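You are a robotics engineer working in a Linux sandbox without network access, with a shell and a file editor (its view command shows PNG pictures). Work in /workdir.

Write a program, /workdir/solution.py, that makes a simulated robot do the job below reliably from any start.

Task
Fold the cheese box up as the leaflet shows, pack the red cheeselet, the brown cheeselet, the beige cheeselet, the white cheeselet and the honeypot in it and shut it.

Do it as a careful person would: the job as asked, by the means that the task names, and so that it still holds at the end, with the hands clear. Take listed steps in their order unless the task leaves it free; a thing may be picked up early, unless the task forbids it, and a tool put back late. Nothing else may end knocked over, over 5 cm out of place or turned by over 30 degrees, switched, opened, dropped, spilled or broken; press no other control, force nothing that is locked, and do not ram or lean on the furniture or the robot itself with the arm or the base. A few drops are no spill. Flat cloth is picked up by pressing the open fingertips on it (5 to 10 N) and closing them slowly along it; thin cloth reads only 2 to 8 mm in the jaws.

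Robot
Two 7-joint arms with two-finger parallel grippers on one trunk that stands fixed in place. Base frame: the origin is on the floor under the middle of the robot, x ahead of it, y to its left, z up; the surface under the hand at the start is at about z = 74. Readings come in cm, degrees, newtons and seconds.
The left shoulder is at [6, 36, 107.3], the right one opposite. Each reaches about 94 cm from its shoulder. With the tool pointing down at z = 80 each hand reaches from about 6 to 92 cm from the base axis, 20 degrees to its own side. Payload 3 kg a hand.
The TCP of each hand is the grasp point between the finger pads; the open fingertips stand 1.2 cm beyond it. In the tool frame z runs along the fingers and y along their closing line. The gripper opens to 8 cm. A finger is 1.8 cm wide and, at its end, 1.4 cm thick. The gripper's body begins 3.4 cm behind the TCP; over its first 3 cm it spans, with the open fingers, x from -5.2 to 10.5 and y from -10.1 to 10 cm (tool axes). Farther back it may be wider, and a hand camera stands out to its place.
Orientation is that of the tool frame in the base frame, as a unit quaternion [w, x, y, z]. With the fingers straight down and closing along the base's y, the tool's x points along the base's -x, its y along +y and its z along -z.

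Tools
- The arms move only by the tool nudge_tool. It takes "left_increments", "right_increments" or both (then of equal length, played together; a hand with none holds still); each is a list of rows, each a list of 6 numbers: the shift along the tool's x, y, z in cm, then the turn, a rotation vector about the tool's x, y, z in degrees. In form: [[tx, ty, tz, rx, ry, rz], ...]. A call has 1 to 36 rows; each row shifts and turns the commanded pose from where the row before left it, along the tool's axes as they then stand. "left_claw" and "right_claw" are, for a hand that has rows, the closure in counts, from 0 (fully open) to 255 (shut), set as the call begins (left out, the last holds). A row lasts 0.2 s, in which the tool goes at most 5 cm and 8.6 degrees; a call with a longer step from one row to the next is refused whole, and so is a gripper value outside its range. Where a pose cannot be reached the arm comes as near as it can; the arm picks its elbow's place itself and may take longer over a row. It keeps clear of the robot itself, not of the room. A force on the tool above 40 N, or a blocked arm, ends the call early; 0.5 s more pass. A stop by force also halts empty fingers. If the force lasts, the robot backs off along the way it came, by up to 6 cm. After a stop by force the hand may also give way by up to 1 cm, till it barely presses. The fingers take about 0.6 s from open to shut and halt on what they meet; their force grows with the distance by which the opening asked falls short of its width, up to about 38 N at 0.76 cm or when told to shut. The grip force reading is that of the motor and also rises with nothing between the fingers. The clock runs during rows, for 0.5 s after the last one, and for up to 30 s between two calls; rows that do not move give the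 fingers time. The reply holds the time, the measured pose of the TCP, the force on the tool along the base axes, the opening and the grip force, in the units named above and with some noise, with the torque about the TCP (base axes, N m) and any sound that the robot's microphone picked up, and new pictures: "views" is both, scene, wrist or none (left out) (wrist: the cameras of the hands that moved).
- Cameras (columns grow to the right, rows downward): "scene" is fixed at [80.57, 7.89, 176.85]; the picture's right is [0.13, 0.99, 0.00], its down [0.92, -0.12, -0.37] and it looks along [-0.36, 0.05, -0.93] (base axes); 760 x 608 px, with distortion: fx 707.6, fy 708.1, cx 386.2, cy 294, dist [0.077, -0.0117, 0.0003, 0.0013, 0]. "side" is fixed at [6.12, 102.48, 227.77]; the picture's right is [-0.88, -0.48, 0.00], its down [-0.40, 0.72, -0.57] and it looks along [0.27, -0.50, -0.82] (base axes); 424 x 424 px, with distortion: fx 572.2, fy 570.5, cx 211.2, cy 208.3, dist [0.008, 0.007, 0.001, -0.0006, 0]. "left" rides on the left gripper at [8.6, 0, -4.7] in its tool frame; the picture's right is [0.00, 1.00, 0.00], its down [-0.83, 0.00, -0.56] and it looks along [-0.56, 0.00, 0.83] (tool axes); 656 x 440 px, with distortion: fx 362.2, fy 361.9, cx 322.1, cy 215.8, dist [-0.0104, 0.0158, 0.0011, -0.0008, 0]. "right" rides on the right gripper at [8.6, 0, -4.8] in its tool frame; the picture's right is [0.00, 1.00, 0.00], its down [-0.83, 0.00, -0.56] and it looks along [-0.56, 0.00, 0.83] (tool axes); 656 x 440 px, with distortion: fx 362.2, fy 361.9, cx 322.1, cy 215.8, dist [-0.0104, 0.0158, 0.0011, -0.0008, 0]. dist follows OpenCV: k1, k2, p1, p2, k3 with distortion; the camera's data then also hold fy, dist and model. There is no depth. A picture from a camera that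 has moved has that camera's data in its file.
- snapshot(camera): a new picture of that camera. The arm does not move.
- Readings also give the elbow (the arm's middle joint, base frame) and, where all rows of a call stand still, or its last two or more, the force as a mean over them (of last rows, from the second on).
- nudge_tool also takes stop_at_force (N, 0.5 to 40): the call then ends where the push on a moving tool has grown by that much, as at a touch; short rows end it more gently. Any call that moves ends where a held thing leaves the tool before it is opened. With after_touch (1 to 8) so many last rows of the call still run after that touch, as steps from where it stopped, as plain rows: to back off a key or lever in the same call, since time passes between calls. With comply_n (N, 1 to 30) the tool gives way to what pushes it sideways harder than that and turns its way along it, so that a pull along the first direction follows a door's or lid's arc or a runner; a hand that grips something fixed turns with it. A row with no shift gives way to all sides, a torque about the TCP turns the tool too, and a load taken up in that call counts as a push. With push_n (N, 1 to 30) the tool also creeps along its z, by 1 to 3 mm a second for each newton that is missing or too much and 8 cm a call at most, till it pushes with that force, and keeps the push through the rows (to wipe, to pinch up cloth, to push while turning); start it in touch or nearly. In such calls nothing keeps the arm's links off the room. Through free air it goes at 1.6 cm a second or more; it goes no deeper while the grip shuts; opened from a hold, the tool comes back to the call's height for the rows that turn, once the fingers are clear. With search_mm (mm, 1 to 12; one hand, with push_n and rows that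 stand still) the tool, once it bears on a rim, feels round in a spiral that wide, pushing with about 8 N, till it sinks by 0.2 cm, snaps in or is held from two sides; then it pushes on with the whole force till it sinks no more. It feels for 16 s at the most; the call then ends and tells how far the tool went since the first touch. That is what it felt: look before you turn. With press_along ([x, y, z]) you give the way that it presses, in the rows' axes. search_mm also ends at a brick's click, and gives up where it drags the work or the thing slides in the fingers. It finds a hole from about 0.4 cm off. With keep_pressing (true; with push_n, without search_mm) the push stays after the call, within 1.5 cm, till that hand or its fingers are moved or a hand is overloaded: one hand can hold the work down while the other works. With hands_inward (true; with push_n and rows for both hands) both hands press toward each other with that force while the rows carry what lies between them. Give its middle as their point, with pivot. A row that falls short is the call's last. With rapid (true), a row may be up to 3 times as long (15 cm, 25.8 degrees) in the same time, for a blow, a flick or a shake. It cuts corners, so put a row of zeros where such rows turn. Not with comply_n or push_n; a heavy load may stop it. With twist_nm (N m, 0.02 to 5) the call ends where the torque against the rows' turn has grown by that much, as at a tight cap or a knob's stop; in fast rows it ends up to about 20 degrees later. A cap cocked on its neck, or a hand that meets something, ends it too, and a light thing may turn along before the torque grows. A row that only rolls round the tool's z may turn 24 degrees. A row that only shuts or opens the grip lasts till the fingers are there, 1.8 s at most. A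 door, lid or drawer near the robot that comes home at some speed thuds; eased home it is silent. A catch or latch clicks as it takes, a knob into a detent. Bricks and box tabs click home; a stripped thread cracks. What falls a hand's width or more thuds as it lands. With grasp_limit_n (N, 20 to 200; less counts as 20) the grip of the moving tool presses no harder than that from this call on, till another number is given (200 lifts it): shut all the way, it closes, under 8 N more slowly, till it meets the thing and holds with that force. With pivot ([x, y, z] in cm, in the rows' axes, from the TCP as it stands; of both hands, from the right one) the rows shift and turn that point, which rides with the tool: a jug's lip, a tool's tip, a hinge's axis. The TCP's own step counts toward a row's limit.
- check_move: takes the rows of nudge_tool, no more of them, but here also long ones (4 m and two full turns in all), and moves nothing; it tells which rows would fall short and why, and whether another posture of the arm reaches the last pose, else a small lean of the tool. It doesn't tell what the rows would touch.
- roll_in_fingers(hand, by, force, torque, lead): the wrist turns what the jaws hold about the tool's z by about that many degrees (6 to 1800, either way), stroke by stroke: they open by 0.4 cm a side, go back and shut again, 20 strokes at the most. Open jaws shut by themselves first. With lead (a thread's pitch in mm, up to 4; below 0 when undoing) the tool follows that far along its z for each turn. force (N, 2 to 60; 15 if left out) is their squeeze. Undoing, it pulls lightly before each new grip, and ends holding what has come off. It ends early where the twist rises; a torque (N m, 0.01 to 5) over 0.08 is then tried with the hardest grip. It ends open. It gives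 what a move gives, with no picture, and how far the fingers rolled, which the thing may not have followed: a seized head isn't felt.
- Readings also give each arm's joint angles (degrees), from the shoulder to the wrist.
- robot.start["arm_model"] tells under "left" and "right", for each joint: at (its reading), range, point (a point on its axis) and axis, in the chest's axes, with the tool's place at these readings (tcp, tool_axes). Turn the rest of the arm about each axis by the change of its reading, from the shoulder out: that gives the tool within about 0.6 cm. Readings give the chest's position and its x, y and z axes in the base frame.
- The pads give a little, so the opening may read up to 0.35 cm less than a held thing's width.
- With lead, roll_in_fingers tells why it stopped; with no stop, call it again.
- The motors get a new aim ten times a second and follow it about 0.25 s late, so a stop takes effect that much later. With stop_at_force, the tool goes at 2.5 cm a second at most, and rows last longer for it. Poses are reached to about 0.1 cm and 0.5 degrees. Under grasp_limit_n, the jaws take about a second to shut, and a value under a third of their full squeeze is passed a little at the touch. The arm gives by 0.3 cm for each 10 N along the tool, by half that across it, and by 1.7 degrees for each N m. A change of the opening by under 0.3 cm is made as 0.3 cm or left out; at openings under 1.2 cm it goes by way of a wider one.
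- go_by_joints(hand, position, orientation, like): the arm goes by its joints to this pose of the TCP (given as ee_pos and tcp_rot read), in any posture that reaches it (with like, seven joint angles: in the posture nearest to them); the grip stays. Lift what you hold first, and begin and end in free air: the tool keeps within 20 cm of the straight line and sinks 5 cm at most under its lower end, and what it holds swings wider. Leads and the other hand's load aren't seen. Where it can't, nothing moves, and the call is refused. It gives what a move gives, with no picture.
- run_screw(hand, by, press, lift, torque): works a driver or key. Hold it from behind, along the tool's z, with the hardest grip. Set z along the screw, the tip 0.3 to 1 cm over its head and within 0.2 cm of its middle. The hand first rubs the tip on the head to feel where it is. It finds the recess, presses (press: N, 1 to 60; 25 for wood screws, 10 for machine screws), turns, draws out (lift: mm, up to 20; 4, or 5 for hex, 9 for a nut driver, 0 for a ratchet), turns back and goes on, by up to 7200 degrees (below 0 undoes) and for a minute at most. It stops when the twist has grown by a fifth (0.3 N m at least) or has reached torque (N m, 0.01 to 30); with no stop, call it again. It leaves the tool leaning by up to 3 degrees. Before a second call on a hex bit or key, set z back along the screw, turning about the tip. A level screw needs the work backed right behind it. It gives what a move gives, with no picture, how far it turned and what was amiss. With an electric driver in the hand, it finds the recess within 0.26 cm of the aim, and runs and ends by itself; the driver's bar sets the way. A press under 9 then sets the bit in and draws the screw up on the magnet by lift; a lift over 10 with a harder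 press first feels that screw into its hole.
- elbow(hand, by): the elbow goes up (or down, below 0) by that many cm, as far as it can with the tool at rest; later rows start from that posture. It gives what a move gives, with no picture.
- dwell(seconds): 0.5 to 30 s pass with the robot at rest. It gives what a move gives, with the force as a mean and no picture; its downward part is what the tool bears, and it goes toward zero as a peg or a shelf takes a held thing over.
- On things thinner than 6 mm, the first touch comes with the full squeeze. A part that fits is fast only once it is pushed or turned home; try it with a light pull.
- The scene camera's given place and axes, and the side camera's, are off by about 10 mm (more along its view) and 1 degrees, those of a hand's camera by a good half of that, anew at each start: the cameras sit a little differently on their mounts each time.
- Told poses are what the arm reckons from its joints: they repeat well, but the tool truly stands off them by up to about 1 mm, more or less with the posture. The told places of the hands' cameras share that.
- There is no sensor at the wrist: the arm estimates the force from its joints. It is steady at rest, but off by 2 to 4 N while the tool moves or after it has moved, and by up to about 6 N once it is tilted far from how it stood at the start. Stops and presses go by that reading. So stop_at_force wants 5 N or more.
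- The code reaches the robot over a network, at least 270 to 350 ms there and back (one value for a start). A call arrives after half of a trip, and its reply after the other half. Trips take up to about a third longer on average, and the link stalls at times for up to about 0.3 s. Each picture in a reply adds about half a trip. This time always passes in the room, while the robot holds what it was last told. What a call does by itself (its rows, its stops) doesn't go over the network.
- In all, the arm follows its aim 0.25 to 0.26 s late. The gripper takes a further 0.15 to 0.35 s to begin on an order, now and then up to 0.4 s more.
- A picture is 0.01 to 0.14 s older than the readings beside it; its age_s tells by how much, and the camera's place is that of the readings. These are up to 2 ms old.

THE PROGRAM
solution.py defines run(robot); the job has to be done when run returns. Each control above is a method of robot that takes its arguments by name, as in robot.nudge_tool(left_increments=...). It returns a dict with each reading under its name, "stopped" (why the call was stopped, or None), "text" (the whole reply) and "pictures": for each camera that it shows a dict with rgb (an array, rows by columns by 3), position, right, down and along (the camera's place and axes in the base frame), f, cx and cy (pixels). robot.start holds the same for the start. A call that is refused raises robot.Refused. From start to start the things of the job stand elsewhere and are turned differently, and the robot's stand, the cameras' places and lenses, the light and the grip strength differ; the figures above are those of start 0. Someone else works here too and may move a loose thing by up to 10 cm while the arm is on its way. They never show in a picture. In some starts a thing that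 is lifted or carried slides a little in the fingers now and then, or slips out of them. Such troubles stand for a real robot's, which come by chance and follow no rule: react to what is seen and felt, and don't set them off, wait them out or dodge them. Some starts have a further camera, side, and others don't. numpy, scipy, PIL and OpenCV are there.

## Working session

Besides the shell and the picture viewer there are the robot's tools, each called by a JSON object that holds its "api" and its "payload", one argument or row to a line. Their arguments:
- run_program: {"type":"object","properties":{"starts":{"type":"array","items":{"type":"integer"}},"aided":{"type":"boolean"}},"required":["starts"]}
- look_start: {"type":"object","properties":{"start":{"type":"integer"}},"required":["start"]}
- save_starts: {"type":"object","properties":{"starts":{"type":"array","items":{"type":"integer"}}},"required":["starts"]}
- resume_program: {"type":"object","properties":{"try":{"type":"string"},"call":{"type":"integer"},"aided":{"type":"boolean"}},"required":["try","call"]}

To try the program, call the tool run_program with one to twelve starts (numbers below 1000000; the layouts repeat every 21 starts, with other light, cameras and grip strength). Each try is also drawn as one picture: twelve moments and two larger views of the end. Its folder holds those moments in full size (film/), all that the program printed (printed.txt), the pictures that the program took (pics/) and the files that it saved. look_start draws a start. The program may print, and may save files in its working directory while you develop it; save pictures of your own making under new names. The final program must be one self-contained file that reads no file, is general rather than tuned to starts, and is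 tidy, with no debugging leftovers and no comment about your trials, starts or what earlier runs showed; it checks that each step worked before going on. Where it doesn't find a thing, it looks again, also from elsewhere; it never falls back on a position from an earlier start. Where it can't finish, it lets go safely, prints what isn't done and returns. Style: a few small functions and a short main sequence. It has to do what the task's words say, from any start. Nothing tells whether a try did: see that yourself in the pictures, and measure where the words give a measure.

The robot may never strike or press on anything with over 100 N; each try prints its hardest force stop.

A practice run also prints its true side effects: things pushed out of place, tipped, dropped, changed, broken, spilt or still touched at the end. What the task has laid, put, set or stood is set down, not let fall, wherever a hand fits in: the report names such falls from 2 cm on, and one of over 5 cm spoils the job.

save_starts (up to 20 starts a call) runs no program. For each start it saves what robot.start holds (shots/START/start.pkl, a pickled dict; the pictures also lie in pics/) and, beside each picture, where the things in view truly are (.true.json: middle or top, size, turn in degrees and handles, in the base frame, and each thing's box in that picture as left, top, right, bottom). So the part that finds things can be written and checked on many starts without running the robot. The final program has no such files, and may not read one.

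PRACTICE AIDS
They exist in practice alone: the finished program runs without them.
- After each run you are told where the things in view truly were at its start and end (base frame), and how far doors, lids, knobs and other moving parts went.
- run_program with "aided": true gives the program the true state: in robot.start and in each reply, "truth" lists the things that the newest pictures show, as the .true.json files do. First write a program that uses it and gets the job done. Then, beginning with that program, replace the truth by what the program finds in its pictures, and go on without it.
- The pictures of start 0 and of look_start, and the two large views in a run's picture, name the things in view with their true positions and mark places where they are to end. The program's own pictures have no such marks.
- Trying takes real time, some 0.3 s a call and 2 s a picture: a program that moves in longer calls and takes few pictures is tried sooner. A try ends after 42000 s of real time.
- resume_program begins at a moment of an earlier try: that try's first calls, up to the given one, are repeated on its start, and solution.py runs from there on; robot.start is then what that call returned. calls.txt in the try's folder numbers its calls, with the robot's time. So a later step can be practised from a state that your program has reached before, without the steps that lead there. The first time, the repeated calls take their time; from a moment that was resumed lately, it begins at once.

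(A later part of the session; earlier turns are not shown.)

```bash
cd /workdir && cat src/3_carry*
```

```text
GRASP = 1.0         # height of the fingertips above an item's foot
LIFT = 6.5          # how far it is lifted to clear the walls
SLOTS = dict(zip(ITEMS, [(3.9, -3.9), (-3.9, -3.9), (3.9, 3.9), (-3.9, 3.9), (0, 0)]))
MIDDLE = np.array([0, 7.0, 0])      # the flat blank's centre of friction, and its friction's mean radius
GYRATION = 17.5
CORNERS = np.vstack([rim[::4, 0] for rim in RIMS.values()])
# Where a fingertip can push the flat blank, each with the way out of its rim there.
PUSHES = [(np.array([u * s, v, 0]), out * [s, 1, 1]) for s in (-1, 1) for u, v, out in (
    (8.2, -17.8, U), (13.35, -11, U), (13.5, -5, U), (13.5, 0, U), (13.5, 4, U), (13.5, 7, U), (13.35, 11, U),
    (12.2, 21, U), (12.2, 27.5, U), (7, 33.7, U), (0.5, -19.5, -V), (5, -19.7, -V), (0.5, 35.35, V), (4.5, 35.35, V))]
BODY = np.array([(x, y, z) for x, y in ((-3, 10), (3, 10), (-3, -10), (3, -10), (3, 5), (3, -5), (10.5, 2), (10.5, -2), (-5, 0))
                 for z in (-3.4, -8)])


def heading(hand, angle):
    """Level direction for the camera: 0 is toward the robot, 90 outward, 180 ahead."""
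    return -cos(angle) * U + sin(angle) * hand.side * V


def item_pose(place, height, camera, lean):
    return ROOM.tool([*place, height], camera, sin(lean) * camera - cos(lean) * UP)


def nearest_hand(bench, place):
    return min(bench.hands, key=lambda hand: np.linalg.norm(place - hand.shoulder))


def approach(bench, hand, place, lean):
    """The camera's direction for a hand at this place, such that the gripper keeps off what stands about."""
    x, y = place - hand.shoulder
    ahead = 180 - np.degrees(np.arctan2(y * hand.side, x))
    angles = ahead + np.array([0, -12, 12, -24, 24]) if lean > 6 else [90, 60, 120, 30, 150, 0, 180]

    def room(angle):
        position, axes = item_pose(place, GRASP, heading(hand, angle), lean)
        return min(bench.table.room_at(position + BODY @ axes.T).min(), 3.5)

    return heading(hand, max(angles, key=room))


def pick_up(bench, hand, name, lean):
    """Takes the item, after a look at it from just above; leaning raises the camera's side of the hand."""
    last = bench.items[name]
    camera = approach(bench, hand, last, lean)
    hand.reach(item_pose(last, 12, camera, lean), 22, gap=8)
    view = bench.view(hand)
    found = find_items([view], bench.items, last, 16, 0.2)
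    if name not in found:
        bench.search(name)
    bench.note(found)
    if name not in found or np.linalg.norm(found[name] - last) > 3:
        raise Failed(f"the {name} is no longer where it was")
    hand.move(item_pose(centred(view, name, found[name]), 4.5, camera, lean))
    if hand.feel((GRASP - 4.5) * UP, force=8, step=0.5):
        raise Failed(f"the fingers did not get down beside the {name}")
    hand.grip(0, grasp_limit_n=20)
    if abs(hand.gap - 2 * ITEMS[name][0]) > 0.7:
        raise Failed(f"the fingers missed the {name}")


def carry(bench, hand, name, lift, way, pose):
    """Lifts the held item, takes it through the poses of the way, and lets go of it once it stands at the last pose."""
    try:
        hand.shift(lift * UP, step=1.5)
        hand.move(*way, (pose[0] + lift * UP, pose[1]), step=2.5)
        hand.move((pose[0] + 1.5 * UP, pose[1]), step=1, stop_at_force=10)
        hand.feel(-1.6 * UP)
    finally:
        bench.items[name] = hand.tip()[:2]
    if abs(hand.gap - 2 * ITEMS[name][0]) > 0.7:
        raise Failed(f"the {name} slipped out")
    hand.grip(2 * ITEMS[name][0] + 0.7, grasp_limit_n=200)
    hand.shift(3 * UP, step=1)


def in_the_way(bench, places, path=(), margin=0):
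    """Which of these places the blank passes on this path or its way in, or the fingers that fold it."""
    points = np.c_[places, np.zeros(len(places))]
    u, v, _ = bench.goal.local(points).T
    found = (np.abs(u) < 21.5 + margin) & (v > -31 - margin) & (v < 43 + margin)
    for pose in (bench.box, *path):
        u, v, _ = pose.local(points).T
        found |= np.hypot(np.maximum(np.abs(u) - 10, 0), np.maximum(np.abs(v - 7.9) - 24, 0)) < 9.5 + margin
    return found


def set_aside(bench, name, path=()):
    """Moves the item to the nearest free spot that an upright hand reaches well."""
    table, place = bench.table, bench.items[name]
    hand = nearest_hand(bench, place)
    lean = np.interp(np.linalg.norm(place - hand.shoulder), [76, 80.5, 83.5, 86, 88.4], [0, 10, 20, 28, 38])
    spots = table.cells[(table.margin > 6) & (table.room > 12)]
    distance = np.linalg.norm(spots - hand.shoulder, axis=1)
    spots = spots[(distance > 38 + 0.8 * lean) & (distance < 74) & ~in_the_way(bench, spots, path, 2)]
    for other in bench.items.keys() - {name}:
        spots = spots[np.linalg.norm(spots - bench.items[other], axis=1) > 9.5]
    if not len(spots):
        raise Failed(f"there is no free spot for the {name}")
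    spot = spots[np.argmin(np.linalg.norm(spots - place, axis=1))]
    pick_up(bench, hand, name, lean)
    carry(bench, hand, name, 4, [], item_pose(spot, GRASP, approach(bench, hand, spot, lean), lean))


def packed(bench, name):
    return label_shows(bench.views, bench.box.point([*SLOTS[name], 0])[:2], CARD + ITEMS[name][1])


def pack(bench, name):
    """Carries the item low, round the raised lid, and sets it down in its slot."""
    box, place = bench.box, bench.items[name]
    hand = nearest_hand(bench, place)
    if np.linalg.norm(place - hand.shoulder) > 76:
        return set_aside(bench, name)
    slot, outward = np.array([*SLOTS[name], 0]), hand.side * box.hand
    camera = outward * np.sign(slot[1]) * slot / np.linalg.norm(slot) if slot.any() else outward * V
    lean = 4 if camera @ slot >= 0 else 0
    at = lambda u, v, camera, height=GRASP + LIFT: box.tool([u, v, height], camera, sin(lean) * camera - cos(lean) * UP)
    pick_up(bench, hand, name, lean)
    u, v, _ = box.local(hand.tip())
    side, near, way = -1 if u < -10 else 1, np.clip(u, -21, 21), []
    if v > 3:
        way = [(at(near, v, V)[0], hand.aim[1]), at(near, v, outward * V), at(near, v, side * U),
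               at(15 * side, v, side * U), at(15 * side, 3, side * U)]
    carry(bench, hand, name, LIFT, way, at(*slot[:2], camera, GRASP + CARD))
    hand.rise(24)


def choose_place(bench):
    """The blank is folded lying across the robot, with its lid to the side that takes less turning."""
    side = 1 if cos(bench.box.yaw) > 0 else -1
    x = max(min(52, bench.table.far - 24), bench.table.edge + 17)
    bench.goal = Box(x, -4 * side, 90 - 90 * side, side)
    bench.box = Box(bench.box.x, bench.box.y, bench.box.yaw, side)
    bench.rear, bench.front = bench.hands[::side]
    for hand in bench.hands:
        hand.set_home(x)


def misplacement(frame, goal):
    return np.sqrt(np.mean(np.sum((frame.point(CORNERS) - goal.point(CORNERS)) ** 2, 1)))


def pushed(box, point, out):
    """The poses that a flat blank goes through when a fingertip pushes it at this point."""
    spin = np.degrees(box.hand * np.cross(point - MIDDLE, -out)[2] / GYRATION ** 2)
    path, middle = [box], box.point(MIDDLE)
    for step in (0.25,) * 8 + (0.5,) * 30:
        yaw = path[-1].yaw + spin * step
        turned = Frame(0, 0, yaw, box.hand)
        middle = middle - step * turned.axes @ out
        path.append(Frame(*(middle - turned.point(MIDDLE))[:2], yaw, box.hand))
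    return path


def plan_push(bench):
    """The push that brings the blank nearest to its place and keeps blank and hand clear of other things."""
    box, table = bench.box, bench.table
    best = misplacement(box, bench.goal) - 0.1, None
    least = min(2.5, table.room_at(box.point(CORNERS)).min())
    for (point, out), hand in product(PUSHES, bench.hands):
        camera = approach(bench, hand, box.point(point + 2.5 * out)[:2], 0)
        path = pushed(box, point, out)
        for i, pose in enumerate(path):
            tip = pose.point(point + (1.4 if i else 2.5) * out)
            position, axes = item_pose(tip[:2], 0, camera, 0)
            if (not 32 < np.linalg.norm(tip[:2] - hand.shoulder) < 77 or tip[1] * hand.side < -12
                    or table.room_at(position + BODY @ axes.T).min() < 0.5 or abs(pose.yaw - box.yaw) > 40
                    or table.room_at(pose.point(CORNERS)).min() < least or pose.point(MIDDLE)[0] < table.edge + 10):
                break
            left = misplacement(pose, bench.goal) - 0.001 * tip[1] * hand.side
            if i and left < best[0]:
                best = left, (hand, camera, point, out, path[:i + 1])
    if not best[1]:
        raise Failed("the blank cannot be pushed to its place")
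    return best[1]


def push_blank(hand, camera, point, out, path):
    def at(pose, height, away=0.0):
        way = pose.axes @ out
        finger = 0.9 * abs(way @ camera) + FINGER * abs(np.cross(way, camera)[2])
        return item_pose(pose.point(point + (finger + away) * out)[:2], height, camera, 0)

    hand.reach(at(path[0], 1.0, 0.8), gap=0)
    over_table = hand.touch_table()
    height = hand.tip()[2] - TABLE + 0.06 if over_table else 0.14
    hand.move(*[at(pose, height) for pose in path], at(path[-1], height + 0.3, 0.8), step=0.6)
```

```bash
cd /workdir && cat src/4_fold* src/5_main*; cat dev/build; ls dev
```

```text
def ray(angle):
    """The direction that rises from V by this angle."""
    return cos(angle) * V + sin(angle) * UP


def swung(pose, pivot, out, angle):
    """The pose after a turn about a level axis through the pivot that raises the direction out by this angle."""
    spin = turn(np.cross(out, UP), angle)
    return pivot + spin @ (pose[0] - pivot), spin @ pose[1]


def hold(hand, box, u, v, camera, gap=8, lean=0):
    """Presses the card on the table with the open fingers, and eases off any sideways force."""
    hand.reach(box.tool([u, v, 1.5], camera, -sin(lean) * camera - cos(lean) * UP), gap=gap)
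    if not hand.feel(-2 * UP):
        raise Failed("there was no card to hold down")
    hand.press(14)
    for _ in range(2):
        hand.press(14, hand.force * [0.02, 0.02, 0])


def lift_edge(hand, box, hinge, out, edge, camera, top, preload, gap=0, wait=0):
    """Raises a card's edge (its distance and height from the hinge) about the hinge, by the friction of a finger's back."""
    width, height = edge
    hand.reach(box.tool(hinge + (width + FINGER + gap / 2 + 0.7) * out + 0.6 * UP, camera), gap=gap)
    out = box.axes @ out
    if not hand.touch_table():
        raise Failed("there is no table beside the card")
    hand.shift(0.1 * UP)
    if not hand.feel(-1.6 * out):
        raise Failed("the fingers did not meet the card's edge")
    touch, axes = hand.aim[0] - 0.1 * UP, hand.aim[1]

    def at(angle, depth):
        return swung((touch - depth * out, axes), touch - width * out - height * UP, out, angle)[0], axes

    hand.move(at(0, preload), step=0.2)
    hand.move(*[at(angle, preload) for angle in (*span(25 / width, 10, 25 / width), *span(12, top, 3))])
    hand.wait(wait)
    hand.move(*[at(angle, preload * (4 * angle / top - 3)) for angle in span(top, top / 2, 3)])
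    hand.shift(1.2 * out + 0.6 * UP, step=0.5)


def fold_over(hand, box, hinge, out, width, start, goal, wait):
    """Pushes a slightly raised panel well past upright and keeps it there, so that it springs back to upright."""
    lap = min(width * sin(start) - 0.15, 1.6)

    def at(angle, lead=0.0):
        short = np.interp(angle, [60, 90, 160], [lap, 0.7, 1.1])
        radius, drop = (width - short, 0) if angle > 90 else (width, short)
        height = radius * sin(angle) + CARD / 2 * (1 - cos(angle)) - drop
        return box.tool(hinge + (radius * cos(angle) + CARD / 2 * sin(angle) + FINGER - lead) * out + max(height, 0.15) * UP, V)

    hand.reach(at(start, -1.0), gap=0)
    hand.move(*[at(angle, np.interp(angle, [60, 130], [0.45, 0.1])) for angle in span(start, goal, 4.5)], step=0.45)
    hand.wait(wait)
    hand.move(*[at(angle) for angle in span(goal, 90, 8)], at(60))


def start_side(bench, side):
    """Starts a side wall's crease: one hand holds that wall down while the other lifts the rest of the blank."""
    box, raised = bench.box, bench.box.angle["side", -side]
    holder, lifter = (bench.rear, bench.front)[::side]
    edge = 17.3 + 4.85 * cos(raised), 4.85 * sin(raised)
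    hold(holder, box, 11.9 * side, 3.2 * side, side * U)
    lift_edge(lifter, box, side * (8.65 * U - 7 * V), -side * U, edge, -side * V, 55, 0.3 + 0.2 * edge[1], wait=15)
    holder.ease(2.4 * UP, 0.2)


def raise_side(bench, side, goal, wait):
    box = bench.box
    hold(bench.front, box, 0, -18.3, -V)
    fold_over(bench.rear, box, 8.65 * side * U - 3 * V, side * U, 4.85, box.angle["side", side], goal, wait)


def pinch_ear(bench, side):
    """Turns a back ear in, lifting it so that it does not catch on the edge of the back wall."""
    box, hand = bench.box, bench.front

    def at(angle, height):
        along = cos(angle) * V - side * sin(angle) * U
        return box.tool(8.75 * side * U + 8.8 * V + 3.6 * along + height * UP, -along)

    start = box.angle["ear", side, 1]
    hold(bench.rear, box, 0, 29.5, V)
    hand.reach(at(start, 2.2), gap=4)
    hand.grip(0)
    hand.move(at(start, 3.2), at(max(start, 15), 3.2), step=0.3)
    hand.move(*[at(angle, np.interp(angle, [20, 60], [3.2, 2.3])) for angle in (*span(max(start, 20), 100, 5), *span(100, 50, 8))])
    hand.grip(3)


def turn_ear(bench, side, end, goal=140, give=0.7, wait=0):
    """Pushes an ear round, well past square. Till the front is latched, the side wall gives under this push."""
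    box, hand = bench.box, bench.front
    start = max(0, box.angle["ear", side, end] - 5)

    def at(angle, away=0.0):
        hinge = np.array([(8.65 + give * min(1, (angle / 110) ** 2)) * side, 8.8 * end, np.interp(angle, [0, 24], [1.8, 3.4])])
        along, normal = np.array([[-side * sin(angle), end * cos(angle), 0], [side * cos(angle), end * sin(angle), 0]])
        finger = FINGER * abs(cos(angle)) + 0.9 * abs(sin(angle))
        return box.tool(hinge + 4.2 * along + (finger + CARD / 2 + away) * normal, -V)

    hold(bench.rear, box, 0, 29 if end > 0 else 17, V)
    hand.reach(at(start, 2.5), gap=0)
    hand.move(*[at(angle) for angle in (*span(start, start + 24, 4), *span(start + 30, goal, 6))], step=0.6)
    hand.wait(wait)
    hand.move(*[at(angle) for angle in span(goal, 60, 10)])


def start_front(bench):
    hold(bench.rear, bench.box, 0, 15.5, -U)
    lift_edge(bench.front, bench.box, -9.15 * V, -V, (10.3, 0), -U, 60, 0.4, gap=3.3)


def roll_front(bench):
    """Raises the front wall and rolls it over the ears, in strokes that work the ears in under it."""
    box, hand = bench.box, bench.front
    at = lambda v, z: box.tool([0, v - 1.65 - FINGER, z], -U)
    up = lambda angle: at(-9.15 - 10.2 * cos(angle), 10.2 * sin(angle) - 0.95)
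    over = lambda first, last: [at(-8.8 + 3.9 * sin(angle), 5.3 + 3.9 * cos(angle)) for angle in span(first, last, 5)]
    hold(bench.rear, box, 0, 15.5, -U)
    start = min(box.angle["front"], 60) - 6
    hand.reach((up(start)[0] - 1.7 * box.axes @ V, up(start)[1]), 12, gap=3.3)
    hand.move(*[up(angle) for angle in span(start, 96, 4)], *over(10, 90))
    for back in (75, 60, 75):
        hand.move(at(-4.9, 4.8), step=0.15)
        hand.move(*over(90, back), *over(back, 90))
    hand.move(at(-4.9, 4.8), at(-5, 4.2), at(-5, 1.6), step=0.2, stop_at_force=20)
    bench.rear.rise(13)
    latch_front(hand, box)


def latch_again(bench):
    bench.front.reach(bench.box.tool([0, -8.6, 7], -U), gap=4)
    bench.front.shift(-5.4 * UP, step=0.5, stop_at_force=12)
    latch_front(bench.front, bench.box)


def latch_front(hand, box):
    """Squeezes and rocks the doubled wall, which lies between the fingers, and presses its tabs home."""
    at = lambda v, lean: box.tool([0, v, 1.2], -U, sin(lean) * V - sin(4) * U - UP)
    hand.move(at(-8.4, 0), gap=2.2, step=0.2)
    hand.move(at(-8.7, 0), gap=0, step=0.2)
    for lean in (8, -3, 8, -3):
        hand.move(*[at(-8.8, lean * part) for part in (1 / 3, 2 / 3, 1, 1)])
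    hand.move(at(-8.8, 0))
    hand.grip(4)
    hand.rise(7)
    hand.grip(0)
    hand.feel(-2.5 * UP, force=15)
    hand.press(20)


def grip_wall(hand, pose):
    hand.reach((pose[0] + 3.5 * UP, pose[1]), 9, gap=3)
    hand.move(pose, step=1, stop_at_force=12)
    hand.grip(0)
    if not 0.5 < hand.gap < 1.5:
        raise Failed("the fingers missed the front wall")


def tip_tray(hand, at, top, step, wait):
    """Tips the gripped tray through these poses and, whatever happens, back down; the other hand lets go on the way."""
    try:
        hand.move(*[at(angle) for angle in span(0, top, step)])
        hand.wait(wait)
    finally:
        reached = np.degrees(Rotation.from_matrix(at(0)[1].T @ hand.aim[1]).magnitude())
        hand.move(*[at(angle) for angle in span(reached, min(reached, 24), 3)])
        hand.other.rise(7)
        hand.move(*[at(angle) for angle in span(min(reached, 24), 0, 3)])
        hand.grip(3)


def start_wing(bench, side):
    """Starts a wing's crease: one hand holds the wing down while the other tips the box about that hinge."""
    box, hand = bench.box, bench.front
    pose = box.tool([-4.5 * side, -8.8, 3], -U, side * sin(15) * U - cos(15) * UP)
    pivot, out = box.point([8.2 * side, 0, CARD / 2]), -side * box.axes @ U
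    grip_wall(hand, pose)
    hold(bench.rear, box, 10.9 * side, 23.8, side * U, gap=7, lean=8)
    tip_tray(hand, lambda angle: swung((pose[0] + 0.6 * sin(angle) / cos(angle) * UP, pose[1]), pivot, out, angle), 56, 1.7, 15)


def raise_wing(bench, side, goal, wait):
    box = bench.box
    hold(bench.front, box, 0, 13.2, -U)
    fold_over(bench.rear, box, 8.2 * side * U + 28.3 * V, side * U, 3.85, box.angle["wing", side], goal, wait)


def raise_back(bench):
    """Creases the back wall: the tray is tipped up about that hinge while the table bears the lid."""
    box, hand = bench.box, bench.rear
    pose = box.tool([0, -8.8, 3], -U, -sin(16) * U - cos(16) * UP)

    def at(angle):
        position, axes = swung(pose, box.point([0, 9.15, CARD / 2]), -box.axes @ V, angle)
        return position + 0.2 * min(1, angle / 10) * UP, axes

    grip_wall(hand, pose)
    tip_tray(hand, at, 90, 3, 20)


def lid_end(wall, slope):
    """Where the flap's hinge is with the back wall and the lid at these slopes."""
    return 9.15 * V + CARD / 2 * UP + 4.91 * ray(wall) + 17.31 * ray(slope)


def bend_flap(bench):
    """Pinches the flap and turns it in. It is left short of square, so that it will press on the front wall."""
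    box, hand = bench.box, bench.rear
    wall, slope, start = box.angle["back"], box.slope(), box.angle["flap"]
    end = lid_end(wall, slope)
    at = lambda angle, away=1.1: box.tool(end + away * ray(slope + angle), -U, -ray(slope + angle))
    hand.reach(at(start, 6), end[2] + 8, gap=5)
    hand.move(at(start), step=1, stop_at_force=10)
    hand.grip(0)
    hand.move(*[at(angle) for angle in (*span(start, 98, 4), *span(98, 54, 4))])
    hand.grip(4)
    hand.move(at(54, 6))


def edge_pose(box, point, shaft):
    """Puts the edge of the fingertips that faces the tray on this point, with the hand rising by this angle."""
    return box.tool(point + 0.9 * ray(shaft - 90), ray(shaft - 90), -ray(shaft))


def lower_lid(bench):
    """Pushes the lid over from behind till it is nearly shut. The other hand squares the tray and keeps it from sliding."""
    box = bench.box = bench.box.changed([*(0.4 * bench.box.axes @ V)[:2], 0])
    front, rear = bench.front, bench.rear
    wall, start = box.angle["back"], box.slope()
    stop = lambda away: box.tool(-(9.3 + away) * V + 4 * UP - 0.9 * ray(25), -V, ray(-65))

    def at(slope):
        end = lid_end(min(90, wall + 0.86 * (slope - start)), slope)
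        return edge_pose(box, end - 2.5 * ray(slope) + CARD / 2 * ray(slope - 90), np.clip(slope - 4, 25, 50))

    position, axes = at(start - 8)
    rear.reach((position - 6 * axes[:, 2], axes), 24, gap=5)
    rear.move((position, axes), step=1.5)
    front.reach(stop(2.5), 9, gap=8)
    front.move(stop(0), step=0.3)
    rear.move(*[at(slope) for slope in span(start - 8, 132, 3)])
    front.move(stop(10))
    rear.move(edge_pose(box, V + 8 * UP, 50), step=0.6)


def tuck_flap(bench):
    """One finger keeps the lid down and the other guides the flap in, while the other hand backs the back wall."""
    box, front, rear = bench.box, bench.front, bench.rear
    pads = lambda point: box.tool(point + 2.5 * ray(20), -U, -ray(110))

    def on_flap(slope, flap):
        return lid_end(86, slope) + 2.5 * ray(slope + flap) + CARD / 2 * ray(slope + flap - 90)

    start = on_flap(163, 47) - 0.2 * V
    front.move(pads(start - 11 * V + 4 * UP), gap=5)
    front.move(pads(start + 2.5 * UP), pads(start), step=0.5)
    rear.shift(box.axes @ (4 * V + 1.5 * UP), step=1)
    rear.move(edge_pose(box, 12 * V + 10 * UP, 80), edge_pose(box, 11.5 * V + 3.5 * UP, 90))
    rear.move(edge_pose(box, 9.6 * V + 3.5 * UP, 90), step=0.4)
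    front.move(*[pads(on_flap(*angles)) for angles in ((163, 70), (162, 90), (162, 106), (167, 106), (170, 106))], step=0.18)
    front.shift(box.axes @ (-1.5 * V), step=0.3)
    front.move(box.tool([0, -7.8, 5.9], -U), step=0.2)
    front.feel(-1.6 * UP, force=10)
    front.shift(1.5 * UP, step=0.3)
    rear.shift(box.axes @ (3 * V))


def shut_lid(bench):
    lower_lid(bench)
    tuck_flap(bench)


def press_lid(bench):
    bench.front.reach(bench.box.tool([0, -5, 8], -V), 10, gap=0)
    bench.front.feel(-3.4 * UP, force=8)


def ensure(bench, what, done, action, *arguments, hinges=(), tries=3):
    """Takes a step till a look shows that it has worked. It is to bring the hinges to the given angles."""
    for _ in range(tries):
        if done():
            return
        try:
            action(bench, *arguments)
        except (Failed, bench.robot.Refused) as trouble:
            print(f"To {what}: {trouble}.")
            bench.let_go()
        bench.go_home()
        bench.look(dict(hinges))
    if not done():
        raise Failed(f"could not {what}")


def crease(bench, hinge, least, action, *arguments):
    ensure(bench, f"fold the panel {hinge}", lambda: bench.box.angle[hinge] >= least, action, *arguments,
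           hinges={hinge: least + 5})


def push_into_place(bench):
    """Sets aside an item that is in the blank's way, or else gives the blank one push."""
    *push, path = plan_push(bench)
    for name, place in bench.items.items():
        if in_the_way(bench, place[None], path)[0]:
            return set_aside(bench, name, path)
    push_blank(*push, path)


def lay_out(bench):
    choose_place(bench)
    ensure(bench, "push the blank to its place", lambda: misplacement(bench.box, bench.goal) < 1.4, push_into_place, tries=25)
    for name in ITEMS:
        ensure(bench, f"set the {name} aside", lambda: not in_the_way(bench, bench.items[name][None])[0], set_aside, name)


def fold_tray(bench):
    for side in (-1, 1):
        crease(bench, ("side", side), 11, start_side, side)
    for side in (1, -1):
        crease(bench, ("side", side), 45, raise_side, side, 125, 0)
        crease(bench, ("side", side), 83, raise_side, side, 160, 15)
    for side in (1, -1):
        crease(bench, ("ear", side, 1), 25, pinch_ear, side)
        crease(bench, ("ear", side, -1), 62, turn_ear, side, -1)
    crease(bench, "front", 13, start_front)
    for hand in bench.hands:
        hand.heard_click = False
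    ensure(bench, "roll the front wall over", lambda: bench.box.angle["front"] > 80, roll_front, hinges=ROLLED)
    bench.box = bench.box.changed(angle=ROLLED)
    ensure(bench, "click the tabs home", lambda: any(hand.heard_click for hand in bench.hands), latch_again)
    for side in (-1, 1):
        crease(bench, ("ear", side, 1), 88, turn_ear, side, 1, 165, 0.1, 5)


def fold_lid(bench):
    for side in (1, -1):
        crease(bench, ("wing", side), 12, start_wing, side)
    for side in (1, -1):
        crease(bench, ("wing", side), 45, raise_wing, side, 125, 0)
        crease(bench, ("wing", side), 85, raise_wing, side, 165, 5)
    crease(bench, "back", 25, raise_back)
    crease(bench, "flap", 36, bend_flap)


def fill(bench):
    for name in ITEMS:
        ensure(bench, f"pack the {name}", lambda: packed(bench, name), pack, name, tries=6)


def shut(bench):
    ensure(bench, "tuck the flap in", lambda: bench.box.slope() > 171, shut_lid, hinges=SHUT)
    ensure(bench, "press the lid home", lambda: bench.box.slope() > 178, press_lid, hinges=SHUT)


def run(robot):
    bench = Bench(robot)
    steps = {"find the things": Bench.survey, "lay out the blank": lay_out, "fold the tray": fold_tray,
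             "fold the lid": fold_lid, "pack the box": fill, "shut the box": shut}
    for done, step in enumerate(steps.values()):
        try:
            step(bench)
        except (Failed, robot.Refused) as trouble:
            print(f"Stopped: {trouble}. Not done: {', '.join(list(steps)[done:])}.")
            bench.let_go()
            return
    print("The box is folded, packed and shut.")
#!/usr/bin/env python3
# dev/build [aid|truth] [try call] [extra.py]
import sys,glob,pickle,zlib,base64,py_compile,os
os.chdir('/workdir')
a=sys.argv[1:]
s=''.join(open(f).read() for f in sorted(glob.glob('src/[1-9]*.py')))
if a:
    s+=open('dev/aid.py').read()+'USE_TRUTH[0] = %s\n'%(a[0]=='truth')
    extra=[x for x in a if x.endswith('.py')]; a=[x for x in a if not x.endswith('.py')]
    if len(a)>1:
        S=pickle.load(open(glob.glob('runs/%s*'%a[1])[0]+'/states.pkl','rb')); n=int(a[2])
        s+='import zlib, base64\nRESUME = pickle.loads(zlib.decompress(base64.b64decode(%r)))\n'%base64.b64encode(zlib.compress(pickle.dumps(dict(S[n],n=n,table=S['table']))))
    for x in extra: s+=open(x).read()
open('solution.py','w').write(s); py_compile.compile('solution.py',doraise=True)
a.png
aid.py
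arm.py
b.png
build
c2
cl
core.py
data.py
dbg.py
e2
ev
exp.py
exp_full.py
f_072_start17.pkl
f_074_start0.pkl
f_074_start17.pkl
f_074_start19.pkl
f_076_start0.pkl
f_076_start17.pkl
f_076_start19.pkl
f_076_start3.pkl
f_076_start4.pkl
f_076_start5.pkl
fold.py
guard.py
items.pkl
items.py
l
lg
lib0.py
m
m0.png
m12.png
m18.png
m6.png
maps.pkl
mk
mm
mock.py
mont.py
pp
proto_065.py
q
r
rs
t1.py
t10.py
t11.py
t12.py
t13.py
t14.py
t15.py
t16.py
t2.py
t3.py
t4.py
t5.py
t6.py
t7.py
t8.py
t9.py
top.py
tr
v.png
vis.py
x.py
x_drag.py
x_survey.py
```

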